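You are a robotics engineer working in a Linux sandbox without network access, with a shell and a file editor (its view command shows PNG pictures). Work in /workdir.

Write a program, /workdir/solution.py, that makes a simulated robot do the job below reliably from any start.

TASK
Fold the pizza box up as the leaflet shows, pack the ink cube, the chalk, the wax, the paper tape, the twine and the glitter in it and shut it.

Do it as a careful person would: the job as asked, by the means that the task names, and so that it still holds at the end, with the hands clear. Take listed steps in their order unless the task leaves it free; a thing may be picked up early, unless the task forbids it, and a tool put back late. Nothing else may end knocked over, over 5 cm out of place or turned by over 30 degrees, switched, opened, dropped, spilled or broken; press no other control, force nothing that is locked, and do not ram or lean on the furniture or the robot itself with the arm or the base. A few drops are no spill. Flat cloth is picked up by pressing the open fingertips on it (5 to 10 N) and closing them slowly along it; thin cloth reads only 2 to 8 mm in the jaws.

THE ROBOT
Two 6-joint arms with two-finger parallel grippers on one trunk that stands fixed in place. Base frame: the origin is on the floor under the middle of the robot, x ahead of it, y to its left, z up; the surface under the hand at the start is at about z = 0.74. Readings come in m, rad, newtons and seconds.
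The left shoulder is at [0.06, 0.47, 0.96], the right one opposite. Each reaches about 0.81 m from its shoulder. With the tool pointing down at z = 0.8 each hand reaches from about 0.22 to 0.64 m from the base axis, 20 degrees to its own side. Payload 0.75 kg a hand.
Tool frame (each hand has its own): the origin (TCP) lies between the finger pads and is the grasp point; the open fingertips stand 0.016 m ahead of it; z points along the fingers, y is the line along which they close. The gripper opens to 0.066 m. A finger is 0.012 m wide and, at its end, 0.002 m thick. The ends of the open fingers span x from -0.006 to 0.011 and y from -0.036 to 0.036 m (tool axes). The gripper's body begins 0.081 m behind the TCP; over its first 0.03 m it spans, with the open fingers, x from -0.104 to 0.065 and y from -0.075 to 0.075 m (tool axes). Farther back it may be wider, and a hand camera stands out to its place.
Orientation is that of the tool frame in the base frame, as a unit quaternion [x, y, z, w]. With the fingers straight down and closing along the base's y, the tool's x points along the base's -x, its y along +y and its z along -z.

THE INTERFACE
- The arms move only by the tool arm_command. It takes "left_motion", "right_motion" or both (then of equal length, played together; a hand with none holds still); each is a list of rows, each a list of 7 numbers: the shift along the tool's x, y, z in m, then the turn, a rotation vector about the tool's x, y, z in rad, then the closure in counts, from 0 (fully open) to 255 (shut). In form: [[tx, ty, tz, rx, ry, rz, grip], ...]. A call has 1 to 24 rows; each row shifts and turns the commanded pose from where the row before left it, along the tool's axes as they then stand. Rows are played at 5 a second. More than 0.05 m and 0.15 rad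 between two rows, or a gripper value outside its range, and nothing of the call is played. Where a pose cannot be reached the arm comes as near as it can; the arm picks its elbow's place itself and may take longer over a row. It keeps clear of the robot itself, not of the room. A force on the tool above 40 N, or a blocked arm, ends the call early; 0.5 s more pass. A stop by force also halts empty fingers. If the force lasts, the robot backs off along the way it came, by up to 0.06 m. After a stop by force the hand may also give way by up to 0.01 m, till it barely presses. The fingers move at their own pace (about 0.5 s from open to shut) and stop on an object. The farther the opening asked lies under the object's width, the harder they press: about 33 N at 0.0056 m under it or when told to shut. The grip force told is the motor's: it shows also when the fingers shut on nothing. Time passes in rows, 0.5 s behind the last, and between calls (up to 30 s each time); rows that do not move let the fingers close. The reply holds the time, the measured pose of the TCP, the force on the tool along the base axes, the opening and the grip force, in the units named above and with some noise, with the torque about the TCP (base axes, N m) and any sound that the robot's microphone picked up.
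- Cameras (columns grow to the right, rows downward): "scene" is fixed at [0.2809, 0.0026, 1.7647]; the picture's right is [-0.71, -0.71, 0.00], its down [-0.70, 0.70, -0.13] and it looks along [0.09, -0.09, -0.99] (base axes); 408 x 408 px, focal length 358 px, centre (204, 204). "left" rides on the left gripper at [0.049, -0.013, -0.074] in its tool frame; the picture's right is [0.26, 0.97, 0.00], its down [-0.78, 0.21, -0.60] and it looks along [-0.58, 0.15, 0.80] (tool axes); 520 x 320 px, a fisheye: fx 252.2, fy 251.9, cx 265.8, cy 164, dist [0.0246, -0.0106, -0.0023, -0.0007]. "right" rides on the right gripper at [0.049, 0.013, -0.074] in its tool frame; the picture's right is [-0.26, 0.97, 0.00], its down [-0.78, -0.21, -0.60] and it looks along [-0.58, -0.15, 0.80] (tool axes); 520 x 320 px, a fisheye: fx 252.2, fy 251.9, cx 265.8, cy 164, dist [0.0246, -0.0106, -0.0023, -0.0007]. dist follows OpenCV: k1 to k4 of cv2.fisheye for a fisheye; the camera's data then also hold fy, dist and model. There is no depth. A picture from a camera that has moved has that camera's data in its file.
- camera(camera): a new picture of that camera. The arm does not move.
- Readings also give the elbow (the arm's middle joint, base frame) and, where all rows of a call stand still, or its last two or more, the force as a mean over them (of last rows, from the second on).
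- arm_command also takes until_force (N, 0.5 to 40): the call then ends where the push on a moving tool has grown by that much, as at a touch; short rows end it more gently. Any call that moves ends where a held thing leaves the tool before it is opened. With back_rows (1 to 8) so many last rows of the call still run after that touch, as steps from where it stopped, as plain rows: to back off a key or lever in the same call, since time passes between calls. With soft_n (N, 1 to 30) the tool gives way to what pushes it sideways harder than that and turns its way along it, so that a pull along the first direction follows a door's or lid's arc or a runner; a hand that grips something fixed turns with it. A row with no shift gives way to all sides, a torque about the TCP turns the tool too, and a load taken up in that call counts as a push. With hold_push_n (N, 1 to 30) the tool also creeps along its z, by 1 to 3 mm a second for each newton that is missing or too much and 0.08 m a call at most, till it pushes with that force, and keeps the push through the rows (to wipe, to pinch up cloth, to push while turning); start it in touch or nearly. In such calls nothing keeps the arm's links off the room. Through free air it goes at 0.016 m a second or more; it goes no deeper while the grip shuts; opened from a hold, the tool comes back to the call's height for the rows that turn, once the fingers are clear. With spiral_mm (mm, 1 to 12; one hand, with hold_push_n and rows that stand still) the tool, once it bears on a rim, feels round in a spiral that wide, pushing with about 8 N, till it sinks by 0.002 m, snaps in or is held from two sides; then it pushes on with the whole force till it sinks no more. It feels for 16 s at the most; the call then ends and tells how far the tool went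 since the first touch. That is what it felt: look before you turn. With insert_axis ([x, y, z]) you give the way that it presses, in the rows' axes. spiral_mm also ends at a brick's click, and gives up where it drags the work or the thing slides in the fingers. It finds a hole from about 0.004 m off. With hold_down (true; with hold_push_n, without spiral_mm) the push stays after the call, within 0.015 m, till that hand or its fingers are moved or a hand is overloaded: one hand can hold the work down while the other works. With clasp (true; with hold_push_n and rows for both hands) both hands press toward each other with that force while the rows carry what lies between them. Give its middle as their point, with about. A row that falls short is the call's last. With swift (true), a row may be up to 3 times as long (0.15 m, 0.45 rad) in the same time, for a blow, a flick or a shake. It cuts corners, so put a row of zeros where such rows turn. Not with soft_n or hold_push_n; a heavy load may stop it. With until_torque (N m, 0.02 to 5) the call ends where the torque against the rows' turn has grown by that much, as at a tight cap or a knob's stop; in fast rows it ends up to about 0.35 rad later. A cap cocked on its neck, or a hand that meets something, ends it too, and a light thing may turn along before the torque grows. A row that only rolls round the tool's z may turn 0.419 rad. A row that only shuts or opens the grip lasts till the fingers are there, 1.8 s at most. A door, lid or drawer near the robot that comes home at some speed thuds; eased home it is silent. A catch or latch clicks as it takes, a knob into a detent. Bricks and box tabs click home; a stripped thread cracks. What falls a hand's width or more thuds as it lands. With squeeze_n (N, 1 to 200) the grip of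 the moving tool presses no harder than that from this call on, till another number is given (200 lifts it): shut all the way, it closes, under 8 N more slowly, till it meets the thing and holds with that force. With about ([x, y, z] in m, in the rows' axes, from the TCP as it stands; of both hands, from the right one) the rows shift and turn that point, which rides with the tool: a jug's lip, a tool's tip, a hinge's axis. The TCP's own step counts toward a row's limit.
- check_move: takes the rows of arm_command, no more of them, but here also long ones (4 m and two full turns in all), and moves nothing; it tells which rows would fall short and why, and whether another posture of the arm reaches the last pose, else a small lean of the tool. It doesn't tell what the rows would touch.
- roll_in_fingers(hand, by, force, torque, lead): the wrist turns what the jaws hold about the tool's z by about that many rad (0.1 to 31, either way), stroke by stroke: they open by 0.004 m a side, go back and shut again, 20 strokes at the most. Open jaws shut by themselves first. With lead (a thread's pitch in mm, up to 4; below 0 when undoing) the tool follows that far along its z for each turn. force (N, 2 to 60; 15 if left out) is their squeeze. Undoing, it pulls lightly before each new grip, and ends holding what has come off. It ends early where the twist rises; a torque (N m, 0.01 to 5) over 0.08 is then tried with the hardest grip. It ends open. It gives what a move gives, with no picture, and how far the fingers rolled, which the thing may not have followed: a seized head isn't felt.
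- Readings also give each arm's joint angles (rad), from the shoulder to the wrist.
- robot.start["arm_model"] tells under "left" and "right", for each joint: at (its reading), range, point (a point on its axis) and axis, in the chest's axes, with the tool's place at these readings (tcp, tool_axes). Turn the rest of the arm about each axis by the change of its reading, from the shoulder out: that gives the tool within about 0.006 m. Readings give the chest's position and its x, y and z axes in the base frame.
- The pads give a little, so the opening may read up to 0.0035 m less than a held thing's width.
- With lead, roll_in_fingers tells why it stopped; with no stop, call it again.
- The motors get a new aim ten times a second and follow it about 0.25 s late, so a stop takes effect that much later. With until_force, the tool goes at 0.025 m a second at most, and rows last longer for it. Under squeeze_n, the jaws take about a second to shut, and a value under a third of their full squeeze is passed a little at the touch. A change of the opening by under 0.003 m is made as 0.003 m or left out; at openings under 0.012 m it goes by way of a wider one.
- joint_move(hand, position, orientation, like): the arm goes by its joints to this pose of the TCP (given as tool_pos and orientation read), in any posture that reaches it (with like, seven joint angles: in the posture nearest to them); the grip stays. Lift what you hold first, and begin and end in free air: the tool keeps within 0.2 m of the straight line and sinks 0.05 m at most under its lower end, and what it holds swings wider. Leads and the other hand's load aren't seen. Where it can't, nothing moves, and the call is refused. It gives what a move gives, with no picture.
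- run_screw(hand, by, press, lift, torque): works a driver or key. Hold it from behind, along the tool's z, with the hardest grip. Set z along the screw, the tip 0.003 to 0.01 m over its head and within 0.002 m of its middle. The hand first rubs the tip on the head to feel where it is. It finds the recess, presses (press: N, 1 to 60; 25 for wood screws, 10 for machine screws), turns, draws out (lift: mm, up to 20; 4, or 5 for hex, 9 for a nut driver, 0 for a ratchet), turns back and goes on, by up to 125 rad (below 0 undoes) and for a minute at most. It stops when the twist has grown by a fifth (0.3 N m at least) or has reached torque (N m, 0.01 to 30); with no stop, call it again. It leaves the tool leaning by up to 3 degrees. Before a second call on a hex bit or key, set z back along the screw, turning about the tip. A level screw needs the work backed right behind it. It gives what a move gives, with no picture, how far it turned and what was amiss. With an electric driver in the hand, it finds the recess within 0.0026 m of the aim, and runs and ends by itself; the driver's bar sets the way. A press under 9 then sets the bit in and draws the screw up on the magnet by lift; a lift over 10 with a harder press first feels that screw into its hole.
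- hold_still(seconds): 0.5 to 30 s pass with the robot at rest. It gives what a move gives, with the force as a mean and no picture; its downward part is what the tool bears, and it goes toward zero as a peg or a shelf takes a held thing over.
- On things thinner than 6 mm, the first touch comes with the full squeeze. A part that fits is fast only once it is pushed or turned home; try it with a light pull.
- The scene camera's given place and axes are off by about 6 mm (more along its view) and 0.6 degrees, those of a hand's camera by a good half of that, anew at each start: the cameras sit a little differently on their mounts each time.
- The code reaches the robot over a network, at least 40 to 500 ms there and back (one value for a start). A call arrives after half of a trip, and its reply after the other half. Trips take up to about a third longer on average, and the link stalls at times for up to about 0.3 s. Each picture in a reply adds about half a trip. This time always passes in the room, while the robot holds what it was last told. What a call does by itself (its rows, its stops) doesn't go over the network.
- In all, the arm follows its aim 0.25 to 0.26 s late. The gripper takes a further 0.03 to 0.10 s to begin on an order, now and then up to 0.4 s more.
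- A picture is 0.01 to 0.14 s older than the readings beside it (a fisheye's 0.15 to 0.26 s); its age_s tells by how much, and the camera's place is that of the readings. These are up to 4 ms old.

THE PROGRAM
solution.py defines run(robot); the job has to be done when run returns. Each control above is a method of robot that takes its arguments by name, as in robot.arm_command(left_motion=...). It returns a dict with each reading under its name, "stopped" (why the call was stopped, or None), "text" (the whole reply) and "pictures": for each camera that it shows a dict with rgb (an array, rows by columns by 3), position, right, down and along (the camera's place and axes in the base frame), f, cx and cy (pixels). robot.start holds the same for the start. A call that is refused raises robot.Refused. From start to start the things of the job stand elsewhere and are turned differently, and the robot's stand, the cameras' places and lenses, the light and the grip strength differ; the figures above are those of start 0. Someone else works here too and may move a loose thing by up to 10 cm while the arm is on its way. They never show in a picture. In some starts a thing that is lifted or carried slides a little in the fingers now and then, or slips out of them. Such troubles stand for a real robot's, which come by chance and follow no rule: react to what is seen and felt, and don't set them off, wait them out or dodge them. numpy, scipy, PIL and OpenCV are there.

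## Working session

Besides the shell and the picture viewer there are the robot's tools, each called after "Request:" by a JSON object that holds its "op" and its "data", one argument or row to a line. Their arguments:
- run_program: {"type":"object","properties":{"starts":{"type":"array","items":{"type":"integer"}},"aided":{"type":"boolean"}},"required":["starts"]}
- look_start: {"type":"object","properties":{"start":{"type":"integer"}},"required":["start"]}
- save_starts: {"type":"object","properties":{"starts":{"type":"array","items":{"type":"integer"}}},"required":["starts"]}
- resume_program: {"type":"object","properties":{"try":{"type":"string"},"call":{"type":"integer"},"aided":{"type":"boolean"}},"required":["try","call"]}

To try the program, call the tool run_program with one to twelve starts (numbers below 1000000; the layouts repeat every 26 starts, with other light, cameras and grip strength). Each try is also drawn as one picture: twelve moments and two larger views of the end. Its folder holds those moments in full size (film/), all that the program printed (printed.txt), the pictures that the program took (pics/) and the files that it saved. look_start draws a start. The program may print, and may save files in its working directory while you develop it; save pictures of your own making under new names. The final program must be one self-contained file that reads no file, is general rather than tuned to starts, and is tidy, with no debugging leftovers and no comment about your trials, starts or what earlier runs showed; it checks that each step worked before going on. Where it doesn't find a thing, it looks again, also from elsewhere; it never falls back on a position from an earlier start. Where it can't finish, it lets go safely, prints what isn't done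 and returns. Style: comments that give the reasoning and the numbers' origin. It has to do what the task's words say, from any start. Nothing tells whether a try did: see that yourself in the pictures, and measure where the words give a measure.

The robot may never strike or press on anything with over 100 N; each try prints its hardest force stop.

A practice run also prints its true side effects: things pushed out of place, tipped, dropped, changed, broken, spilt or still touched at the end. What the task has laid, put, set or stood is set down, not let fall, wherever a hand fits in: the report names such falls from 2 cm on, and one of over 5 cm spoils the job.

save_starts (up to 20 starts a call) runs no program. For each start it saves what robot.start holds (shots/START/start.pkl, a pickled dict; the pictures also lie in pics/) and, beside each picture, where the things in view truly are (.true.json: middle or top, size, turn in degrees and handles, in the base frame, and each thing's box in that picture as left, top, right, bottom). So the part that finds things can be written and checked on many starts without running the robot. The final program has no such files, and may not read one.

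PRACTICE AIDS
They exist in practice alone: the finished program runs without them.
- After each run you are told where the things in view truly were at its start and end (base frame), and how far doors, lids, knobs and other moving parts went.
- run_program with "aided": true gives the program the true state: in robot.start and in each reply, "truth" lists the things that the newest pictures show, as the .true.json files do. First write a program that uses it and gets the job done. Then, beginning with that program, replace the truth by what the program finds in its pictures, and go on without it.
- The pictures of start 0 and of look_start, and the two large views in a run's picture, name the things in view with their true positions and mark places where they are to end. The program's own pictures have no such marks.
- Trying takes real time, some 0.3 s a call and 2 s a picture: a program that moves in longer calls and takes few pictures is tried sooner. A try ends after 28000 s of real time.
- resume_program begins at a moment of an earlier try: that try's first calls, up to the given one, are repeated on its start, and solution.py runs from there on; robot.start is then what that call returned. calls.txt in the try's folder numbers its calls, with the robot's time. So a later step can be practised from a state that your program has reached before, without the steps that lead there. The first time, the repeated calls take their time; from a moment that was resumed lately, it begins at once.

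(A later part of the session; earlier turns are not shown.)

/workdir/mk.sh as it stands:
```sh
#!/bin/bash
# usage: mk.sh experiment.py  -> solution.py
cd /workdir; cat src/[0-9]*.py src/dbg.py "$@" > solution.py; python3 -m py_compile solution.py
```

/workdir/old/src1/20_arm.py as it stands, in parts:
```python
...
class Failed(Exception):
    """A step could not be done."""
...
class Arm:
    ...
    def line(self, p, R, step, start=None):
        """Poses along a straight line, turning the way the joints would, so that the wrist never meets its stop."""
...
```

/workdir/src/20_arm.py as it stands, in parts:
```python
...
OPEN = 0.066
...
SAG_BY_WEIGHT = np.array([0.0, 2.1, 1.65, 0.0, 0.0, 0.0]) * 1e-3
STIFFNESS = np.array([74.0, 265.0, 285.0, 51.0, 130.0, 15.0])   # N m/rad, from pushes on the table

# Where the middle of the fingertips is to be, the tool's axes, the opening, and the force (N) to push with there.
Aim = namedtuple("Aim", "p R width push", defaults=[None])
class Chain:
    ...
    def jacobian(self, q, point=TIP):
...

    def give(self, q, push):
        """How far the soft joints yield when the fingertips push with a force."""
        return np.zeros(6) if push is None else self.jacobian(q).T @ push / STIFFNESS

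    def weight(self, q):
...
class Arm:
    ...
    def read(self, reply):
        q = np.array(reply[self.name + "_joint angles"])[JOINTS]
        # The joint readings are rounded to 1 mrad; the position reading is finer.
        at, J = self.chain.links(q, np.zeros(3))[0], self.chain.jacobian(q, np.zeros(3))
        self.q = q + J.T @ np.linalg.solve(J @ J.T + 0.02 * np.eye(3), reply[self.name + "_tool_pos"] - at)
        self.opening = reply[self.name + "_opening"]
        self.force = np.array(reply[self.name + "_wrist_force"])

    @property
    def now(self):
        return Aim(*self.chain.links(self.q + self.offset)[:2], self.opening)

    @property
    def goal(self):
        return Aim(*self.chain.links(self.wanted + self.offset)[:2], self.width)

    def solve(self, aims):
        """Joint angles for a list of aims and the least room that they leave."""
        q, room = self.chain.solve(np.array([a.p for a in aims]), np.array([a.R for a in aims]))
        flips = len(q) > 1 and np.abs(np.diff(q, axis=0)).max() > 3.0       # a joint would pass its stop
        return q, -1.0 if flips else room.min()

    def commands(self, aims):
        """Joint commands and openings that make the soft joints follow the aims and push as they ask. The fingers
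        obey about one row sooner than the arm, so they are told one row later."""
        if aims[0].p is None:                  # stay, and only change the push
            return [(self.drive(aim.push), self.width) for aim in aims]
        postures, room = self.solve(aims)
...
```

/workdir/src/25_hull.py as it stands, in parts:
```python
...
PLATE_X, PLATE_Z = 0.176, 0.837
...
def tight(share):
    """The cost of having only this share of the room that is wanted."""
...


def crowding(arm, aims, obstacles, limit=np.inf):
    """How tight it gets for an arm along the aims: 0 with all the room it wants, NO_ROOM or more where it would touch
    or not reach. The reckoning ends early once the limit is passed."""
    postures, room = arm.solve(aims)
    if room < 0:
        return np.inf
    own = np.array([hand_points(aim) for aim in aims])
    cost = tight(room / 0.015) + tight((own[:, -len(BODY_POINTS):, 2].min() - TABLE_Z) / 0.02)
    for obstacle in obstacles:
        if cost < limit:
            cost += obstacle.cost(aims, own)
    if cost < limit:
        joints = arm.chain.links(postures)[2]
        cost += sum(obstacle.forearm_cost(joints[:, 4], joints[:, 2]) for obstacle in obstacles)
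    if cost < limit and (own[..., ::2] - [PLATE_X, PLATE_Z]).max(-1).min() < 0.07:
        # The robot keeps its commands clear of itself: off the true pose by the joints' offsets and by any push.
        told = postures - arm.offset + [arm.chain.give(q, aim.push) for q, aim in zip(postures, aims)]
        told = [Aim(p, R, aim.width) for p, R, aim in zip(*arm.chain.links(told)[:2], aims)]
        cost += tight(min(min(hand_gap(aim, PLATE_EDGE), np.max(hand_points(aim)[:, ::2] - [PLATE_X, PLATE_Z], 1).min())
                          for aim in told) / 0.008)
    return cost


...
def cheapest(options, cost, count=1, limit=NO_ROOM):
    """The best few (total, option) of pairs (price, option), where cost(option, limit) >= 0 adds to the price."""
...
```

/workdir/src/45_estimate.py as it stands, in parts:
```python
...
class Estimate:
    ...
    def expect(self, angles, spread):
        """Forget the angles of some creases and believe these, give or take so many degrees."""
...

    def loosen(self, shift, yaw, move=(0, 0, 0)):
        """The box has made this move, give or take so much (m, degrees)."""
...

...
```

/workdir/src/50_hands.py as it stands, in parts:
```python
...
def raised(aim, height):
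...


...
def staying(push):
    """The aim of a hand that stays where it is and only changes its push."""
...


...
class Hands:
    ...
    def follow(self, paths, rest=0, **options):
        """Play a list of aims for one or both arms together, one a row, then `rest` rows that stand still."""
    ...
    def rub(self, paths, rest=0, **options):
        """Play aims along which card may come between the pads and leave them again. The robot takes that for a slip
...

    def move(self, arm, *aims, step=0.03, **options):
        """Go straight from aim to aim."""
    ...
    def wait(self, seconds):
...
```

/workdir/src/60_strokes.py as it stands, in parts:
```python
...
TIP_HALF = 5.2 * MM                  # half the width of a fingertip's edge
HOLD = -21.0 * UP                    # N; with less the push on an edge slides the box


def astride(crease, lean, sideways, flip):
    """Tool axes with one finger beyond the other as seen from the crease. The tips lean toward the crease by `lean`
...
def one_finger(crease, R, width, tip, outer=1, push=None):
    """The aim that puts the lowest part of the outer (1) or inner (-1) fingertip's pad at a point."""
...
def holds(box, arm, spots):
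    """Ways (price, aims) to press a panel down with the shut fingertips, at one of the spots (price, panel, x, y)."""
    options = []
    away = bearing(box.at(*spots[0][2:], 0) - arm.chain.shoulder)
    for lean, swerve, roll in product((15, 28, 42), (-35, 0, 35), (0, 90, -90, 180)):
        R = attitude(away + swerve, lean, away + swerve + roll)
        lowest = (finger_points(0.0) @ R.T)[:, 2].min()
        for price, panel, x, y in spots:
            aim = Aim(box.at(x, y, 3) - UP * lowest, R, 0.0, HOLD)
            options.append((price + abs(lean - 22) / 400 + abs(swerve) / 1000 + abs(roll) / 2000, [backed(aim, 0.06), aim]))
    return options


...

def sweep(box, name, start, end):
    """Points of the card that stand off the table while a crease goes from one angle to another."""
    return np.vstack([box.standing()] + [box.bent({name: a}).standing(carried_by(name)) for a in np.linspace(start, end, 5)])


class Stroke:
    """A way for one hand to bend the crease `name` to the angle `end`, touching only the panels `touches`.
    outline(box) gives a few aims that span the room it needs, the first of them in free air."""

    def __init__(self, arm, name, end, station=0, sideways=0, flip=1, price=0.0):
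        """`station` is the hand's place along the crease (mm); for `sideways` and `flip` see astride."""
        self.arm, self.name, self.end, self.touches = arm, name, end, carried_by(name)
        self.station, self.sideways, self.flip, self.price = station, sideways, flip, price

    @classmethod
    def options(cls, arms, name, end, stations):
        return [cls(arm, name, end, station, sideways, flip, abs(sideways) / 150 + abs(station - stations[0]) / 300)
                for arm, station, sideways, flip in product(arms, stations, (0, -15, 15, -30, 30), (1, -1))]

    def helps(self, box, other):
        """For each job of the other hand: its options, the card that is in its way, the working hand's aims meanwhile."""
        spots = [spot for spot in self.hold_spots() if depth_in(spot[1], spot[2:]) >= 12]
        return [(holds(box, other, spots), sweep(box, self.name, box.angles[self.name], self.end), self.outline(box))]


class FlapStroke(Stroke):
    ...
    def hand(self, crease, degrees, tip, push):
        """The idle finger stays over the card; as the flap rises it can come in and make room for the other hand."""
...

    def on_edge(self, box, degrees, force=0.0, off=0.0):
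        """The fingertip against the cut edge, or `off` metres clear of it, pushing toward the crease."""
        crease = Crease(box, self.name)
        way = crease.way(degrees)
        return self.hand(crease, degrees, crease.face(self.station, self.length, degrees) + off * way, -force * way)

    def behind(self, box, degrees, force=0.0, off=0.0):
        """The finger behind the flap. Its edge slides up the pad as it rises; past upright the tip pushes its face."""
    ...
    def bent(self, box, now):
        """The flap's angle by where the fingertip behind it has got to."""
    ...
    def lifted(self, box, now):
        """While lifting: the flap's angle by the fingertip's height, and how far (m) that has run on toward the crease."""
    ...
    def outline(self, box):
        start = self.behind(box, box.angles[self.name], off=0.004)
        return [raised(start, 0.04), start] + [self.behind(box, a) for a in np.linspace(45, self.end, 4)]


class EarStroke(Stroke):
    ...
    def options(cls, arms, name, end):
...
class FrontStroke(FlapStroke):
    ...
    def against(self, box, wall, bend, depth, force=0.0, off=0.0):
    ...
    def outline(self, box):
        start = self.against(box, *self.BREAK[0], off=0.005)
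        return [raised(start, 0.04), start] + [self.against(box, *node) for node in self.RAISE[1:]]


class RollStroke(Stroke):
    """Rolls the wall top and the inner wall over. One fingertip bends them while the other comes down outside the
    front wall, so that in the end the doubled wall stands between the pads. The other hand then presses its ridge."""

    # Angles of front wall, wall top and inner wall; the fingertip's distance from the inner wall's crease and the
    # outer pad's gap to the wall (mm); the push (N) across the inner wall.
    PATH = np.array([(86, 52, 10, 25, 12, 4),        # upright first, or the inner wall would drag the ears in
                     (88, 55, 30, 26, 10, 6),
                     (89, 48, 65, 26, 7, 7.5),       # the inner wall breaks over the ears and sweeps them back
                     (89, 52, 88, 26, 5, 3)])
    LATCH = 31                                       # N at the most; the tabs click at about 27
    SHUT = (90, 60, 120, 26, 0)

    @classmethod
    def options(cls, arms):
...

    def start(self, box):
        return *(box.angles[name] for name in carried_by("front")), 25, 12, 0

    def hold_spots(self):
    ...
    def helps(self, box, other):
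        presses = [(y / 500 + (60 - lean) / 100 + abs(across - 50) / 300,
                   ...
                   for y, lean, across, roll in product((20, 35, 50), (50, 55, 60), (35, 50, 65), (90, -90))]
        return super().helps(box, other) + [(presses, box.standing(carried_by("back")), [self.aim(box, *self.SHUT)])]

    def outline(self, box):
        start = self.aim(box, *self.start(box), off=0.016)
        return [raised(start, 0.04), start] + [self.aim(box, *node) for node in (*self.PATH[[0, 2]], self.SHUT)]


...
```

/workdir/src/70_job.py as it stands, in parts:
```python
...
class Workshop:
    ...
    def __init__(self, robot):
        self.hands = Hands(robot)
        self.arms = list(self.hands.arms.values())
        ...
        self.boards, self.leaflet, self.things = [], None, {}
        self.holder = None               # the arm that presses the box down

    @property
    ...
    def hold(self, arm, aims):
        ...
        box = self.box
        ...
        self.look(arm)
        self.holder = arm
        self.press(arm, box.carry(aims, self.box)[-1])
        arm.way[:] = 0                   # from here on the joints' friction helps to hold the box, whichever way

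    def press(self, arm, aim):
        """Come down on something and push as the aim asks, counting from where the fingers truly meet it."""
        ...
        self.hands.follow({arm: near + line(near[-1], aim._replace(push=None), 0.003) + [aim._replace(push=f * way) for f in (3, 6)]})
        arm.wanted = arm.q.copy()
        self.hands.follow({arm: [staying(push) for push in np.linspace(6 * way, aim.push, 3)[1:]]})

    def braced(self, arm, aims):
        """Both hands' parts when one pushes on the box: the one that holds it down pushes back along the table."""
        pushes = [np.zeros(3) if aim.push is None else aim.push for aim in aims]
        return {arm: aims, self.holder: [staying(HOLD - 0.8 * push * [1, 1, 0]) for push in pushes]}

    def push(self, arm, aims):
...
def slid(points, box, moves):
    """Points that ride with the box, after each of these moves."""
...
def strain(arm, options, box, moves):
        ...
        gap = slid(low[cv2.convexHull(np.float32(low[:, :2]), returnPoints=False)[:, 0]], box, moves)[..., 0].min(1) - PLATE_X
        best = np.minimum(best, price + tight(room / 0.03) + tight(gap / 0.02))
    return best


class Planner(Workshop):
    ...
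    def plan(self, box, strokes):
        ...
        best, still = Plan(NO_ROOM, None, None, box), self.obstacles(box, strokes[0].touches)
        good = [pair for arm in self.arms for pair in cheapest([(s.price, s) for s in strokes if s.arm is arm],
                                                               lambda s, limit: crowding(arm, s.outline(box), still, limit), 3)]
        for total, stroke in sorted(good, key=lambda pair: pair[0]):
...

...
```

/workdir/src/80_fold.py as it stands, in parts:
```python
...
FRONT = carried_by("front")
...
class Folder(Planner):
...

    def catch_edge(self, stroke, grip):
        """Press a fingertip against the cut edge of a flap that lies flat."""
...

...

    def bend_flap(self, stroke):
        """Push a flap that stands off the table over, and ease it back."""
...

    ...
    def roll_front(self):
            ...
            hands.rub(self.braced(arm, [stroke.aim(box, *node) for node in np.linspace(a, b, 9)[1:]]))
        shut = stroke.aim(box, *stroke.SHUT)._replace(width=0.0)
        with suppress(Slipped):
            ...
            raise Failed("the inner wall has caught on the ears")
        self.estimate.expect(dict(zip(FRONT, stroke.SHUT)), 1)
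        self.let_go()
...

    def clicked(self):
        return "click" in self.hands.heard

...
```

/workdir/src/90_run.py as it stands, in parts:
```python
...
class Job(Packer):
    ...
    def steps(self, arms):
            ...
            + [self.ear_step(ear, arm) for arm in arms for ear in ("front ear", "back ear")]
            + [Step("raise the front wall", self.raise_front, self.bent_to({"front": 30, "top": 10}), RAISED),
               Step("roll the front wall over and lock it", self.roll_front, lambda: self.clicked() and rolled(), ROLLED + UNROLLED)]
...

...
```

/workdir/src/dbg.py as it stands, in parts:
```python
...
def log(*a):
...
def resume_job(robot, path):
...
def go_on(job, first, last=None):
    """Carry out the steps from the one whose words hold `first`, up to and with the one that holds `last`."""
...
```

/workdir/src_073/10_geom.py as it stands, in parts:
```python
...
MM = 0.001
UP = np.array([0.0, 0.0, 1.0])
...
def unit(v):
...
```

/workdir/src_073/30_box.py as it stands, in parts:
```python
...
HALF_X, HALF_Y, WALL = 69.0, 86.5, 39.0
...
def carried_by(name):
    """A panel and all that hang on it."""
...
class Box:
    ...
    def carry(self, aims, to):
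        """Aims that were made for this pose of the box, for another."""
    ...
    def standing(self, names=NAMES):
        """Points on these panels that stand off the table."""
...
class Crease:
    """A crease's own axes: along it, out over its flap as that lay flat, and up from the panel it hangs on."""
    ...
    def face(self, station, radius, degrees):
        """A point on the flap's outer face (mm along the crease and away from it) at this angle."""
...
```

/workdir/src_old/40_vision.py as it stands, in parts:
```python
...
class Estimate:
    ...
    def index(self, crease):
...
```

View /workdir/start0/pics/000_scene.png

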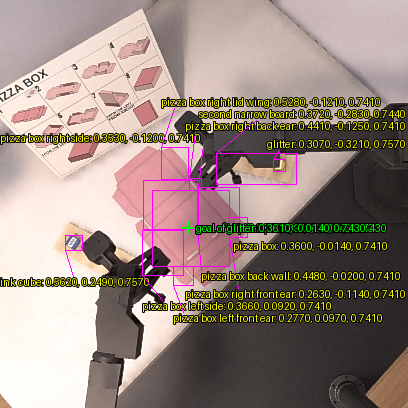

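```bash
cd /workdir; cp -r src src_077; python3 - <<'EOF'
import re
def sub(path, old, new, count=1):
    s = open(path).read()
    assert s.count(old) >= 1, (path, old[:60])
    open(path, "w").write(s.replace(old, new, count))

# --- arm: cap on the give
sub("src/20_arm.py", '''        """How far the soft joints yield when the fingertips push with a force."""
        return np.zeros(6) if push is None else self.jacobian(q).T @ push / STIFFNESS
''', '''        """How far the soft joints yield when the fingertips push with a force, or with as much of it as they may."""
        if push is None:
            return np.zeros(6)
        J = self.jacobian(q)
        most = LAG / np.maximum(0.6, np.linalg.norm(J, axis=0))
        return np.clip(J.T @ push / STIFFNESS, -most, most)

    def lag(self, p, push):
        """How far the turret, by far the softest joint, would let the fingertips at p fall behind under a push."""
        lever = p - self.shoulder
        return np.abs(np.cross(lever, push)[..., 2]) / STIFFNESS[0] * np.maximum(0.6, np.linalg.norm(lever[..., :2], axis=-1))
''')
sub("src/20_arm.py", '''from pushes on the table
''', '''from pushes on the table
LAG = 0.074                              # m; an arm that is 0.085 m behind its command counts as blocked
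''')

# --- hull
sub("src/25_hull.py", '''def crowding(arm, aims''', '''def overtaxed(lag):
    return tight((1.5 * LAG - lag) / (0.5 * LAG))


def crowding(arm, aims''')
sub("src/25_hull.py", '''    for obstacle in obstacles:
        if cost < limit:
''', '''    cost += overtaxed(max((arm.chain.lag(aim.p, aim.push) for aim in aims if aim.push is not None), default=0))
    for obstacle in obstacles:
        if cost < limit:
''')

# --- strokes
sub("src/60_strokes.py", '''HOLD = -21.0 * UP                    # N; with less the push on an edge slides the box
''', '''HOLD = 28.0                          # N; with less the push on an edge slides the box
''')
sub("src/60_strokes.py", "R, 0.0, HOLD)", "R, 0.0, -HOLD * UP)")
sub("src/60_strokes.py", '''    def on_edge(self, box, degrees, force=0.0, off=0.0):
        """The fingertip against the cut edge, or `off` metres clear of it, pushing toward the crease."""
        crease = Crease(box, self.name)
        way = crease.way(degrees)
        return self.hand(crease, degrees, crease.face(self.station, self.length, degrees) + off * way, -force * way)
''', '''    @property
    def grip(self):
        """The push (N) on the cut edge that friction needs; a shorter flap is the stiffer lever."""
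        return 18 * (WALL / self.length) ** 0.4

    def on_edge(self, box, degrees, force=0.0, off=0.0, lift=0.0):
        """The fingertip against the cut edge, or `off` metres clear of it, pushing toward the crease and lifting."""
        crease = Crease(box, self.name)
        way = crease.way(degrees)
        tip = crease.face(self.station, self.length, degrees) + off * way
        return self.hand(crease, degrees, tip, lift * crease.way(degrees + 90) - force * way)
''')
sub("src/60_strokes.py", '''        return [raised(start, 0.04), start] + [self.behind(box, a) for a in np.linspace(45, self.end, 4)]
''', '''        return [raised(start, 0.04), start, self.on_edge(box, 5, self.grip)] + [self.behind(box, a) for a in np.linspace(45, self.end, 4)]
''')
sub("src/60_strokes.py", '''        start = self.against(box, *self.BREAK[0], off=0.005)
        return [raised(start, 0.04), start] + [self.against(box, *node) for node in self.RAISE[1:]]
''', '''        start = self.against(box, *self.BREAK[0, :3], off=0.006)
        return [raised(start, 0.04), start, self.on_edge(box, 5, self.grip)] + [self.against(box, *node) for node in self.RAISE[1:]]
''')
s = open("src/60_strokes.py").read()
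a, b = s.index("    PATH = np.array([(86, 52, 10, 25"), s.index("    @classmethod\n    def options(cls, arms):\n        strokes")
s = s[:a] + '''    PATH = np.array([(86, 52, 10, 30, 12, 4),        # upright first, or the inner wall would drag the ears in
                     (89, 70, 15, 32, 10, 6),
                     (89, 85, 35, 33, 7, 7),         # the inner wall breaks over the ears and sweeps them back
                     (89, 88, 62, 33, 4, 4)])        # here the tabs come to stand on the floor
    # To pass on to their slots they have to lift the wall top. A plain pinch locks; so the hand rocks about the wall's
    # upper corner meanwhile, and the inner pad drags the inner wall up. Lean, depth of the tips (mm), opening (m):
    ROCK = np.array([(-15, 24, 0.031), (2, 24, 0.010)])
    PASSED = 0.013                                   # m between the pads; three layers of card read 0.008 to 0.010
    LATCH = 31                                       # N at the most; the tabs click at about 27
    SHUT = 90, 60, 120

''' + s[b:]
open("src/60_strokes.py", "w").write(s)
sub("src/60_strokes.py", '''    def start(self, box):
        return *(box.angles[name] for name in carried_by("front")), 25, 12, 0
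''', '''    def pinch(self, box, lean, depth, opening):
        """The outer pad on the wall's upper corner."""
        crease = Crease(box, "front")
        R = astride(crease, lean, self.sideways, self.flip)
        return one_finger(crease, R, opening, crease.face(self.station, WALL, 90) - depth * MM * crease.way(90 - lean))

    def start(self, box):
        return *(box.angles[name] for name in carried_by("front")), *self.PATH[0, 3:5], 0
''')
sub("src/60_strokes.py", "[self.aim(box, *self.SHUT)])]", "[self.pinch(box, *self.ROCK[1])])]")
sub("src/60_strokes.py", "[self.aim(box, *node) for node in (*self.PATH[[0, 2]], self.SHUT)]", "[self.aim(box, *node) for node in self.PATH[[0, 2]]] + [self.pinch(box, *node) for node in self.ROCK]")

# --- holding
sub("src/70_job.py", '''        self.holder = None               # the arm that presses the box down
''', '''        self.holder, self.pressure = None, HOLD          # the arm that presses the box down, and what it is told (N)
''')
sub("src/70_job.py", '''        self.holder = arm
        self.press(arm, box.carry(aims, self.box)[-1])
        arm.way[:] = 0                   # from here on the joints' friction helps to hold the box, whichever way
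''', '''        self.holder, self.pressure = arm, HOLD
        self.press(arm, box.carry(aims, self.box)[-1])
''')
sub("src/70_job.py", '''        arm.wanted = arm.q.copy()
        self.hands.follow({arm: [staying(push) for push in np.linspace(6 * way, aim.push, 3)[1:]]})
''', '''        arm.wanted, arm.way = arm.q.copy(), np.zeros(6)
        self.hands.follow({arm: [staying(push) for push in np.linspace(8 * way, aim.push, 4)[1:]]})
''')
sub("src/70_job.py", '''        """Both hands' parts when one pushes on the box: the one that holds it down pushes back along the table."""
        pushes = [np.zeros(3) if aim.push is None else aim.push for aim in aims]
        return {arm: aims, self.holder: [staying(HOLD - 0.8 * push * [1, 1, 0]) for push in pushes]}
''', '''        """Both hands' parts when one pushes on the box. The one that holds it down keeps its pressure up, and pushes
        back in the direction in which its turret is soft; the table's friction bears the rest."""
        holder = self.holder
        self.pressure = np.clip(self.pressure + 0.5 * (HOLD - holder.force[2]), HOLD - 6, HOLD + 8)
        soft = unit(np.cross(UP, holder.goal.p - holder.chain.shoulder))
        backs = [0 if aim.push is None else -0.65 * aim.push @ soft for aim in aims]
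        return {arm: aims, holder: [staying(back * soft - self.pressure * UP) for back in backs]}
''')
sub("src/70_job.py", '''        best = np.minimum(best, price + tight(room / 0.03) + tight(gap / 0.02))
''', '''        lags = [arm.chain.lag(*(lambda p: (p[:, 0], p[:, 1] - p[:, 0]))(slid(np.array([aim.p, aim.p + aim.push]), box, moves)))
                for aim in aims if aim.push is not None]
        best = np.minimum(best, price + tight(room / 0.03) + tight(gap / 0.02) + overtaxed(np.max(lags, 0, initial=0)))
''')
sub("src/70_job.py", '''        good = [pair for arm in self.arms for pair in cheapest([(s.price, s) for s in strokes if s.arm is arm],
''', '''        # Card may lie under the base plate's overhang, but it cannot rise there.
        overhung = tight((strokes[0].card(box)[:, 0].min() - PLATE_X) / 0.015)
        good = [pair for arm in self.arms for pair in cheapest([(s.price + overhung, s) for s in strokes if s.arm is arm],
''')
sub("src/60_strokes.py", '''def sweep(box, name, start, end):
    """Points of the card that stand off the table while a crease goes from one angle to another."""
    return np.vstack([box.standing()] + [box.bent({name: a}).standing(carried_by(name)) for a in np.linspace(start, end, 5)])


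''', '')
sub("src/60_strokes.py", '''    def helps(self, box, other):
        """For each job''', '''    def card(self, box):
        """Points of the card that stand off the table at some time of the stroke."""
        bends = np.linspace(box.angles[self.name], self.end, 5)
        return np.vstack([box.standing()] + [box.bent({self.name: a}).standing(carried_by(self.name)) for a in bends])

    def helps(self, box, other):
        """For each job''')
sub("src/60_strokes.py", "sweep(box, self.name, box.angles[self.name], self.end)", "self.card(box)")

# --- folding
s = open("src/80_fold.py").read()
a, b = s.index("    def catch_edge"), s.index("    def bend_flap")
s = s[:a] + '''    def catch_edge(self, stroke):
        """Press a fingertip against the cut edge of a flap that lies flat."""
        box = self.box
        beside = stroke.on_edge(box, 0, off=0.004)
        down = line(stroke.arm.goal, raised(beside, 0.008), 0.02) + line(raised(beside, 0.008), beside, 0.003)
        across = [beside] * 2 + [stroke.on_edge(box, 0, off=0.002)] + [stroke.on_edge(box, 0, f) for f in (0, 3, 6, 8)]
        across += [stroke.on_edge(box, 2, f) for f in np.linspace(10, stroke.grip, 3)]
        # The fingertip bears on the table with 4 N till it has the edge, so that it cannot ride over the card.
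        self.push(stroke.arm, down + [aim._replace(push=aim.push - 4 * UP) for aim in across])

    def lift_edge(self, stroke):
        """Lift a flat flap by its cut edge and lay it down again. Tells how far it got. Each aim starts from where the
        finger truly is: one that ran ahead would make the soft arm ease its push on the edge."""
        arm, box, lift = stroke.arm, self.box, 0.0
        self.catch_edge(stroke)
        angle, run_on = stroke.lifted(box, arm.now)
        for _ in range(20):
            if angle >= stroke.LIFT or run_on > 0.012:       # by so much the edge has slipped off the pad
                break
            self.push(arm, [stroke.on_edge(box, angle + 3, stroke.grip, -run_on, lift)] * 2)
            rise, run_on = stroke.lifted(box, arm.now)
            angle, lift = rise, np.clip(lift + 0.7 * (angle + 3 - rise), 0, 18)
        if run_on > 0.012:
            self.push(arm, [Aim(arm.now.p + UP * 0.005, arm.goal.R, OPEN)])
            angle = 0
        else:
            back = zip(np.linspace(angle, 10, 4), np.linspace(1, 0.3, 4) * stroke.grip)
            self.push(arm, [stroke.on_edge(box, a, f, -run_on) for a, f in back] + [stroke.on_edge(box, 10, off=0.004)])
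        self.hands.move(arm, raised(stroke.on_edge(box, 0, off=0.004), 0.04), rest=1)
        self.estimate.loosen(0.006, 4)
        return angle

''' + s[b:]
a, b = s.index("        shut = stroke.aim(box, *stroke.SHUT)"), s.index("        self.estimate.expect(dict(zip(FRONT, stroke.SHUT)), 1)")
s = s[:a] + '''        self.rock(stroke, box)
''' + s[b:]
s = s.replace('''    def clicked(self):''', '''    def rock(self, stroke, box):
        """Pinch the inner wall against the front wall, till the tabs have passed over the floor to their slots."""
        hands, arm, (first, last) = self.hands, stroke.arm, stroke.ROCK
        for _ in range(4):
            wide = stroke.pinch(box, *first)._replace(width=first[2] + 0.005)
            hands.rub({arm: line(arm.goal, wide, 0.004)}, squeeze_n=200)
            if arm.now.p[2] - wide.p[2] > 0.012:
                raise Failed("the inner wall has caught on the ears")
            hands.rub({arm: [stroke.pinch(box, *first)._replace(width=0.0)]}, rest=2)
            for lean, depth, _ in np.linspace(first, last, 6)[1:]:
                hands.rub({arm: line(arm.goal, stroke.pinch(box, lean, depth, arm.opening), 0.002)[-2:]._replace(width=0.0)}, rest=1)
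            hands.wait(1)
            if arm.opening < stroke.PASSED:
                hands.rub({arm: [stroke.pinch(box, *last)._replace(width=0.0)]}, rest=2, squeeze_n=9)
                return
        raise Failed("its tabs do not get to their slots")

    def clicked(self):''').replace("line(arm.goal, stroke.pinch(box, lean, depth, arm.opening), 0.002)[-2:]._replace(width=0.0)", "[stroke.pinch(box, lean, depth, arm.opening)._replace(width=0.0)]")
open("src/80_fold.py", "w").write(s)
sub("src/90_run.py", '{"front": 30, "top": 10}', '{"front": 30}')
EOF
cat > ex/r3.py <<'EOF'


def run(robot):
    job = resume_job(robot, "/workdir/runs/077_start0/at0195.pkl")
    job.pressure = HOLD
    job.TRIES = 1
    go_on(job, "roll", "roll")
EOF
./mk.sh ex/r3.py
```

```text
(no output)
```

Request:
{"op": "resume_program", "data": {
  "try": "077_start0",
  "call": 195,
  "aided": true
}}

```text
start 0: the program ran to its end; ended at 578 s after 39 calls; force stops 0; side effects: none; picture: runs/082_start0/film.png
truly, at the start (base frame, m): pizza box middle [0.36, -0.014, 0.741], turned -94.0 degrees; ink cube middle [0.562, 0.249, 0.757], turned 103.0 degrees; pizza box inside top [0.361, -0.014, 0.743], turned -94.0 degrees; chalk middle [0.491, 0.226, 0.757], turned 108.0 degrees; wax middle [0.42, 0.203, 0.757], turned 113.0 degrees; paper tape middle [0.436, -0.245, 0.757], turned 116.0 degrees; twine middle [0.372, -0.283, 0.757], turned 121.0 degrees; glitter middle [0.307, -0.321, 0.757], turned 126.0 degrees; pizza box right side middle [0.353, -0.12, 0.741], turned to 0.0 degrees (shut 90.0, open 0.0); pizza box right back ear middle [0.441, -0.125, 0.741], turned to 0.0 degrees (shut 90.0, open 0.0); second narrow board middle [0.372, -0.283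, 0.744], turned 121.0 degrees; pizza box right front ear middle [0.263, -0.114, 0.741], turned to 0.0 degrees (shut 90.0, open 0.0); pizza box right lid wing middle [0.528, -0.121, 0.741], turned to 0.0 degrees (shut 90.0, open 0.0); pizza box back wall middle [0.448, -0.02, 0.741], turned to -0.0 degrees (shut 90.0, open 0.0); pizza box left side middle [0.366, 0.092, 0.741], turned to 0.0 degrees (shut 90.0, open 0.0); pizza box left front ear middle [0.277, 0.097, 0.741], turned to 0.0 degrees (shut 90.0, open 0.0)
truly, at the end (base frame, m): pizza box middle [0.391, 0.018, 0.742], turned -125.0 degrees; ink cube middle [0.562, 0.249, 0.757], turned 103.0 degrees; pizza box inside top [0.393, 0.017, 0.743], turned -125.0 degrees; chalk middle [0.491, 0.226, 0.757], turned 108.0 degrees; wax middle [0.42, 0.203, 0.757], turned 113.0 degrees; paper tape middle [0.436, -0.245, 0.757], turned 116.0 degrees; twine middle [0.372, -0.283, 0.757], turned 121.0 degrees; glitter middle [0.307, -0.321, 0.757], turned 126.0 degrees; pizza box wall top middle [0.337, 0.056, 0.78], turned to 91.0 degrees (shut 90.0, open 0.0); pizza box front wall middle [0.334, 0.058, 0.761], turned to 89.2 degrees (shut 90.0, open 0.0); pizza box inner wall middle [0.34, 0.054, 0.761], turned to 88.0 degrees (shut 90.0, open 0.0); pizza box left side middle [0.441, 0.089, 0.761], turned to 89.6 degrees (shut 90.0, open 0.0); pizza box right side middle [0.342, -0.053, 0.761], turned to 89.6 degrees (shut 90.0, open 0.0); pizza box left back ear middle [0.483, 0.033, 0.761], turned to 85.8 degrees (shut 90.0, open 0.0); pizza box right back ear middle [0.41, -0.073, 0.761], turned to 84.8 degrees (shut 90.0, open 0.0); pizza box back wall middle [0.464, -0.032, 0.742], turned to -0.1 degrees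 (shut 90.0, open 0.0)
truly, parts that move: pizza box right side turns from 90 (shut) to 0 (open) degrees: 0 at the start, 0 to 90.1 on the way, 89.6 at the end; pizza box right back ear turns from 90 (shut) to 0 (open) degrees: 0 at the start, 0 to 84.9 on the way, 84.8 at the end; pizza box right front ear turns from 90 (shut) to 0 (open) degrees: 0 at the start, 0 to 99.8 on the way, 89.5 at the end; pizza box right lid wing turns from 90 (shut) to 0 (open) degrees: 0 at the start, 0 to 0 on the way, 0 at the end; pizza box back wall turns from 90 (shut) to 0 (open) degrees: -0 at the start, -0.2 to 0.2 on the way, -0.1 at the end; pizza box left side turns from 90 (shut) to 0 (open) degrees: 0 at the start, 0 to 90.1 on the way, 89.6 at the end; pizza box left front ear turns from 90 (shut) to 0 (open) degrees: 0 at the start, 0 to 99.8 on the way, 89.5 at the end; pizza box inner wall turns from 90 (shut) to 0 (open) degrees: 4.8 at the start, 4.8 to 119.3 on the way, 88 at the end
```

```bash
cd /workdir; cat > lg.sh <<'EOF'
#!/bin/bash
# usage: lg.sh run [from-pattern [to-pattern]] : the log without the settled creases
awk -v a="${2:-.}" -v b="${3:-XXXX}" '$0~a{f=1} f&&$0~b{exit} f' runs/$1/log.txt | sed -E 's/(s|be)[+-]=[78][0-9](\/[0-9]+)? ?//g; s/\. / /g; s/\.\]/]/g; s/\[ +/[/g; s/([^ ]) +/\1 /g; s/^ +/ /' | cut -c1-190
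EOF
chmod +x lg.sh; ./lg.sh $(ls runs | tail -1)
```

```text
== [195] t=0 cpu=0 roll the front wall over and lock it
 [196] let_go r [62 -20 57] lag [1 1 -2] F [9 9 -6] o 0 | front=47 top=23 inner=5 fe+=86 fe-=85 [-3.3 -2.5 0.1]
[196] plan front left 0.75 st=55 sw=15 flip=1 up= end=90 [387 19 -35] [array([10., -30., 4]), array([-47., -11., 42])] 1.5s
 [198] travel r [25 -53 56] lag [-1 0 -1] F [9 8 -6] o 0 | front=47 top=23 inner=5 fe-=85 [-3.3 -2.5 0.1]
[199] look r True 0.84 err [-3.6 -2.7 0 ] front=47/47 top=23/24 inner=5/3 fe-=85/85 0.2s
 [200] hold r [9 -27 3] lag [-1 3 -1] F [-6 -8 10] o 0 | front=47 top=23 inner=5 fe+=86 fe-=85 [-3.6 -2.7 0 ]
 [201] hold r [9 -28 2] lag [0 -0 -1] F [6 7 25] o 0 | front=47 top=23 inner=5 fe+=86 fe-=85 [-3.6 -2.7 0 ]
 [202] travel l [-125 49 103] lag [-0 -1 1] F [-6 7 2] o 0 | front=47 top=23 inner=5 fe+=86 fe-=85 [-3.6 -2.7 0 ]
[204] look l True 0.97 err [-3.3 -2.7 0 ] front=47/47 top=23/24 inner=5/3 fe+=86/86 fe-=85/85 0.2s
 [205] roll_front l [-126 49 62] lag [-2 -1 0] F [2 -1 4] o 0 | front=47 top=23 inner=5 fe+=86 fe-=85 [-3.3 -2.7 0 ]
 [206] roll_front l [-75 49 75] lag [0 -1 0] F [7 -8 -4] o 0 r [9 -28 2] lag [0 -0 -1] F [2 -2 31] o 0 | front=72 top=28 inner=6 fe+=86 fe-=86 [-3.3 -2.7 0 ]
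 [207] roll_front l [-63 49 55] lag [3 -1 0] F [2 -2 7] o 50 r [9 -28 2] lag [0 -0 -1] F [-3 -4 27] o 0 | front=91 top=44 inner=12 fe+=94 fe-=95 [-3.3 -2.7 0 ]
 [208] roll_front l [-58 50 48] lag [2 -0 0] F [-4 4 7] o 50 r [9 -28 2] lag [0 -0 -1] F [2 -1 29] o 0 | front=91 top=53 inner=14 fe+=97 fe-=97 [-3.3 -2.7 0 ]
 [209] roll_front l [-57 50 38] lag [-0 -0 -1] F [-4 5 7] o 53 r [9 -28 2] lag [0 -0 -1] F [2 -1 30] o 0 | front=91 top=68 inner=15 fe+=100 fe-=100 [-3.3 -2.7 0 ]
 [210] roll_front l [-56 50 26] lag [-1 -0 -2] F [-3 5 10] o 53 r [9 -28 2] lag [0 -0 -1] F [-3 -1 28] o 0 | front=91 top=71 inner=34 fe+=99 fe-=99 [-3.3 -2.7 0 ]
 [211] roll_front l [-61 50 15] lag [-5 -0 -5] F [-4 5 7] o 48 r [9 -28 2] lag [0 -0 -1] F [2 4 28] o 0 | front=88 top=94 inner=36 s+=90 fe+=91 s-=90 fe-=91 [-3.3 -2.7 0 ]
 [212] roll_front l [-60 49 15] lag [-2 -1 -1] F [-4 4 4] o 40 r [9 -28 2] lag [0 -0 -1] F [1 3 28] o 0 | front=88 top=98 inner=40 s+=90 fe+=90 s-=90 fe-=90 [-3.3 -2.7 0 ]
 [213] roll_front l [-60 49 16] lag [-0 -1 2] F [-6 5 6] o 31 r [9 -28 2] lag [0 -0 -1] F [3 5 26] o 0 | front=88 top=98 inner=48 s+=90 fe+=89 s-=90 fe-=89 [-3.3 -2.7 0 ]
 [214] rock l [-58 49 19] lag [3 -1 4] F [-7 5 4] o 34 | front=88 top=98 inner=47 s+=90 fe+=89 s-=90 fe-=89 [-3.3 -2.7 0 ]
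 [215] rock l [-62 49 20] lag [-0 -1 5] F [-8 9 11] o 21 | front=91 top=82 inner=78 s+=90 fe+=93 s-=90 fe-=93 [-4.3 -2.7 0 ]
 [216] rock l [-65 49 21] lag [-1 -1 5] F [7 -6 1] o 10 | front=91 top=68 inner=112 s+=90 fe+=90 s-=90 fe-=90 [-4.3 -1.7 0 ]
 [217] rock l [-65 49 22] lag [3 -1 4] F [13 -12 -5] o 9 | front=90 top=62 inner=118 s+=90 fe+=90 s-=90 fe-=90 [-4.3 -1.7 0 ]
 [218] rock l [-65 49 21] lag [3 -1 4] F [11 -12 -4] o 8 | front=91 top=61 inner=118 s+=90 fe+=90 s-=90 fe-=90 [-4.3 -1.7 0 ]
 [219] rock l [-65 49 21] lag [2 -1 3] F [10 -9 -4] o 8 | front=91 top=60 inner=119 s+=90 fe+=90 s-=90 fe-=90 [-4.3 -1.7 0 ]
 [220] rock l [-65 49 21] lag [1 -1 3] F [10 -10 -5] o 8 | front=91 top=60 inner=119 s+=90 fe+=90 s-=90 fe-=90 [-4.3 -1.7 0 ]
 [222] rock l [-64 49 21] lag [0 -1 3] F [-8 10 10] o 9 | front=91 top=61 inner=118 s+=90 fe+=90 s-=90 fe-=90 [-4.3 -1.7 0 ]
 [223] let_go r [28 -50 57] lag [3 1 1] F [8 9 -7] o 0 | front=90 top=63 inner=116 s+=90 fe+=90 s-=90 fe-=90 [-4.3 -1.7 0 ]
 [226] travel r [-48 -8 63] lag [-2 3 1] F [-2 -4 4] o 0 | front=90 top=65 inner=114 s+=90 fe+=90 s-=90 fe-=90 [-5.3 0.3 0 ]
 [227] latch r [-49 -9 39] lag [-2 2 -3] F [0 -1 9] o 0 | front=90 top=66 inner=114 s+=90 fe+=90 s-=90 fe-=90 [-5.3 0.3 0 ]
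 [228] latch r [-48 -9 39] lag [0 -0 -1] F [-2 -1 13] o 0 | front=90 top=76 inner=104 s+=90 fe+=90 s-=90 fe-=90 [-5.3 0.3 0 ]
 !! call 229 heard click, click
 [229] latch r [-48 -9 38] lag [1 -0 -2] F [-2 -2 19] o 0 | front=90 top=81 inner=100 s+=90 fe+=90 s-=90 fe-=90 [-5.3 -0.7 0 ]
 [230] latch l [-64 48 18] lag [1 -2 0] F [3 -2 2] o 20 | front=91 top=86 inner=93 s+=90 fe+=90 s-=90 fe-=90 [-5.3 0.3 0 ]
 [231] latch r [-46 -10 36] lag [3 -1 -3] F [-1 1 20] o 0 | front=91 top=92 inner=89 s+=90 fe+=90 s-=90 fe-=90 [-5.3 0.3 0 ]
 [232] latch r [-67 -33 88] lag [-1 1 -2] F [4 11 -6] o 0 | front=89 top=91 inner=88 s+=90 fe+=90 s-=90 fe-=90 [-4.3 0.3 0 ]
 [233] roll_front l [-65 48 80] lag [0 -2 2] F [2 -2 -6] o 66 | front=89 top=91 inner=88 s+=90 fe+=90 s-=90 fe-=90 [-4.3 0.3 0 ]
[234] look l ['front', 'top', 'inner'] True 0.96 err [-3.5 -3 0 ] front=89/89 top=91/89 inner=88/89 s+=90/90 fe+=90/89 s-=90/89 fe-=90/89 1.1s
```

```bash
cd /workdir; cat > ex/r4.py <<'EOF'


def run(robot):
    job = resume_job(robot, "/workdir/runs/077_start6/at0337.pkl")
    job.pressure = HOLD
    job.TRIES = 2
    go_on(job, "lid's flap")
EOF
./mk.sh ex/r4.py
```

```text
(no output)
```

Request:
{"op": "resume_program", "data": {
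  "try": "077_start6",
  "call": 337,
  "aided": true
}}

```text
start 6: the program ran to its end; ended at 1201 s after 200 calls; force stops 0; side effects: kit left board was pushed out of place; picture: runs/083_start6/film.png
truly, at the start (base frame, m): pizza box middle [0.305, -0.106, 0.741], turned -68.0 degrees; ink cube middle [0.332, 0.176, 0.757], turned -70.0 degrees; pizza box inside top [0.307, -0.105, 0.743], turned -68.0 degrees; chalk middle [0.399, 0.207, 0.757], turned -65.0 degrees; wax middle [0.467, 0.239, 0.757], turned -60.0 degrees; paper tape middle [0.475, -0.417, 0.757], turned -29.0 degrees; twine middle [0.506, -0.349, 0.757], turned -24.0 degrees; glitter middle [0.536, -0.28, 0.757], turned -19.0 degrees; pizza box left back ear middle [0.346, 0.025, 0.741], turned to 0.0 degrees (shut 90.0, open 0.0); pizza box left lid wing middle [0.43, 0.05, 0.741], turned to 0.0 degrees (shut 90.0, open 0.0); pizza box left side middle [0.265, -0.008, 0.741], turned to 0.0 degrees (shut 90.0, open 0.0); pizza box back wall middle [0.387, -0.072, 0.741], turned to -0.0 degrees (shut 90.0, open 0.0); pizza box lid middle [0.464, -0.041, 0.741], turned to 0.0 degrees (shut 90.0, open 0.0); pizza box right side middle [0.345, -0.204, 0.741], turned to 0.0 degrees (shut 90.0, open 0.0); first narrow board middle [0.399, 0.207, 0.744], turned -65.0 degrees; pizza box right back ear middle [0.427, -0.17, 0.741], turned to 0.0 degrees (shut 90.0, open 0.0)
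truly, at the end (base frame, m): pizza box middle [0.496, 0.089, 0.741], turned 93.0 degrees; ink cube middle [0.521, 0.05, 0.752], turned 99.0 degrees; pizza box inside top [0.494, 0.089, 0.743], turned 93.0 degrees; chalk middle [0.467, 0.042, 0.752], turned -175.0 degrees; wax middle [0.516, 0.096, 0.752], turned 97.0 degrees; paper tape middle [0.514, 0.15, 0.752], turned 156.0 degrees; twine middle [0.455, 0.138, 0.752], turned 156.0 degrees; glitter middle [0.456, 0.088, 0.752], turned 165.0 degrees; pizza box wall top middle [0.562, 0.092, 0.781], turned to 81.9 degrees (shut 90.0, open 0.0); pizza box inner wall middle [0.558, 0.092, 0.762], turned to 97.0 degrees (shut 90.0, open 0.0); pizza box front wall middle [0.565, 0.092, 0.761], turned to 89.3 degrees (shut 90.0, open 0.0); pizza box right side middle [0.492, 0.175, 0.761], turned to 91.9 degrees (shut 90.0, open 0.0); pizza box lid flap middle [0.426, 0.086, 0.903], turned to 66.5 degrees (shut 90.0, open 0.0); pizza box lid middle [0.407, 0.085, 0.835], turned to 45.8 degrees (shut 90.0, open 0.0); pizza box left side middle [0.5, 0.002, 0.761], turned to 88.4 degrees (shut 90.0, open 0.0); pizza box back wall middle [0.414, 0.085, 0.756], turned to 49.0 degrees (shut 90.0, open 0.0)
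truly, parts that move: pizza box left back ear turns from 90 (shut) to 0 (open) degrees: 0 at the start, 0 to 90 on the way, 84.9 at the end; pizza box left lid wing turns from 90 (shut) to 0 (open) degrees: 0 at the start, 0 to 93.9 on the way, 70.2 at the end; pizza box left side turns from 90 (shut) to 0 (open) degrees: 0 at the start, 0 to 88.5 on the way, 88.4 at the end; pizza box back wall turns from 90 (shut) to 0 (open) degrees: -0 at the start, -0.2 to 90.6 on the way, 49 at the end; pizza box lid turns from 90 (shut) to 0 (open) degrees: 0 at the start, -0.1 to 82.1 on the way, 45.8 at the end; pizza box right side turns from 90 (shut) to 0 (open) degrees: 0 at the start, 0 to 92 on the way, 91.9 at the end; pizza box right back ear turns from 90 (shut) to 0 (open) degrees: 0 at the start, 0 to 90 on the way, 87.9 at the end; pizza box right lid wing turns from 90 (shut) to 0 (open) degrees: 95 at the start, 89.9 to 95 on the way, 91.1 at the end
shut the lid: the back is not to be made out
```

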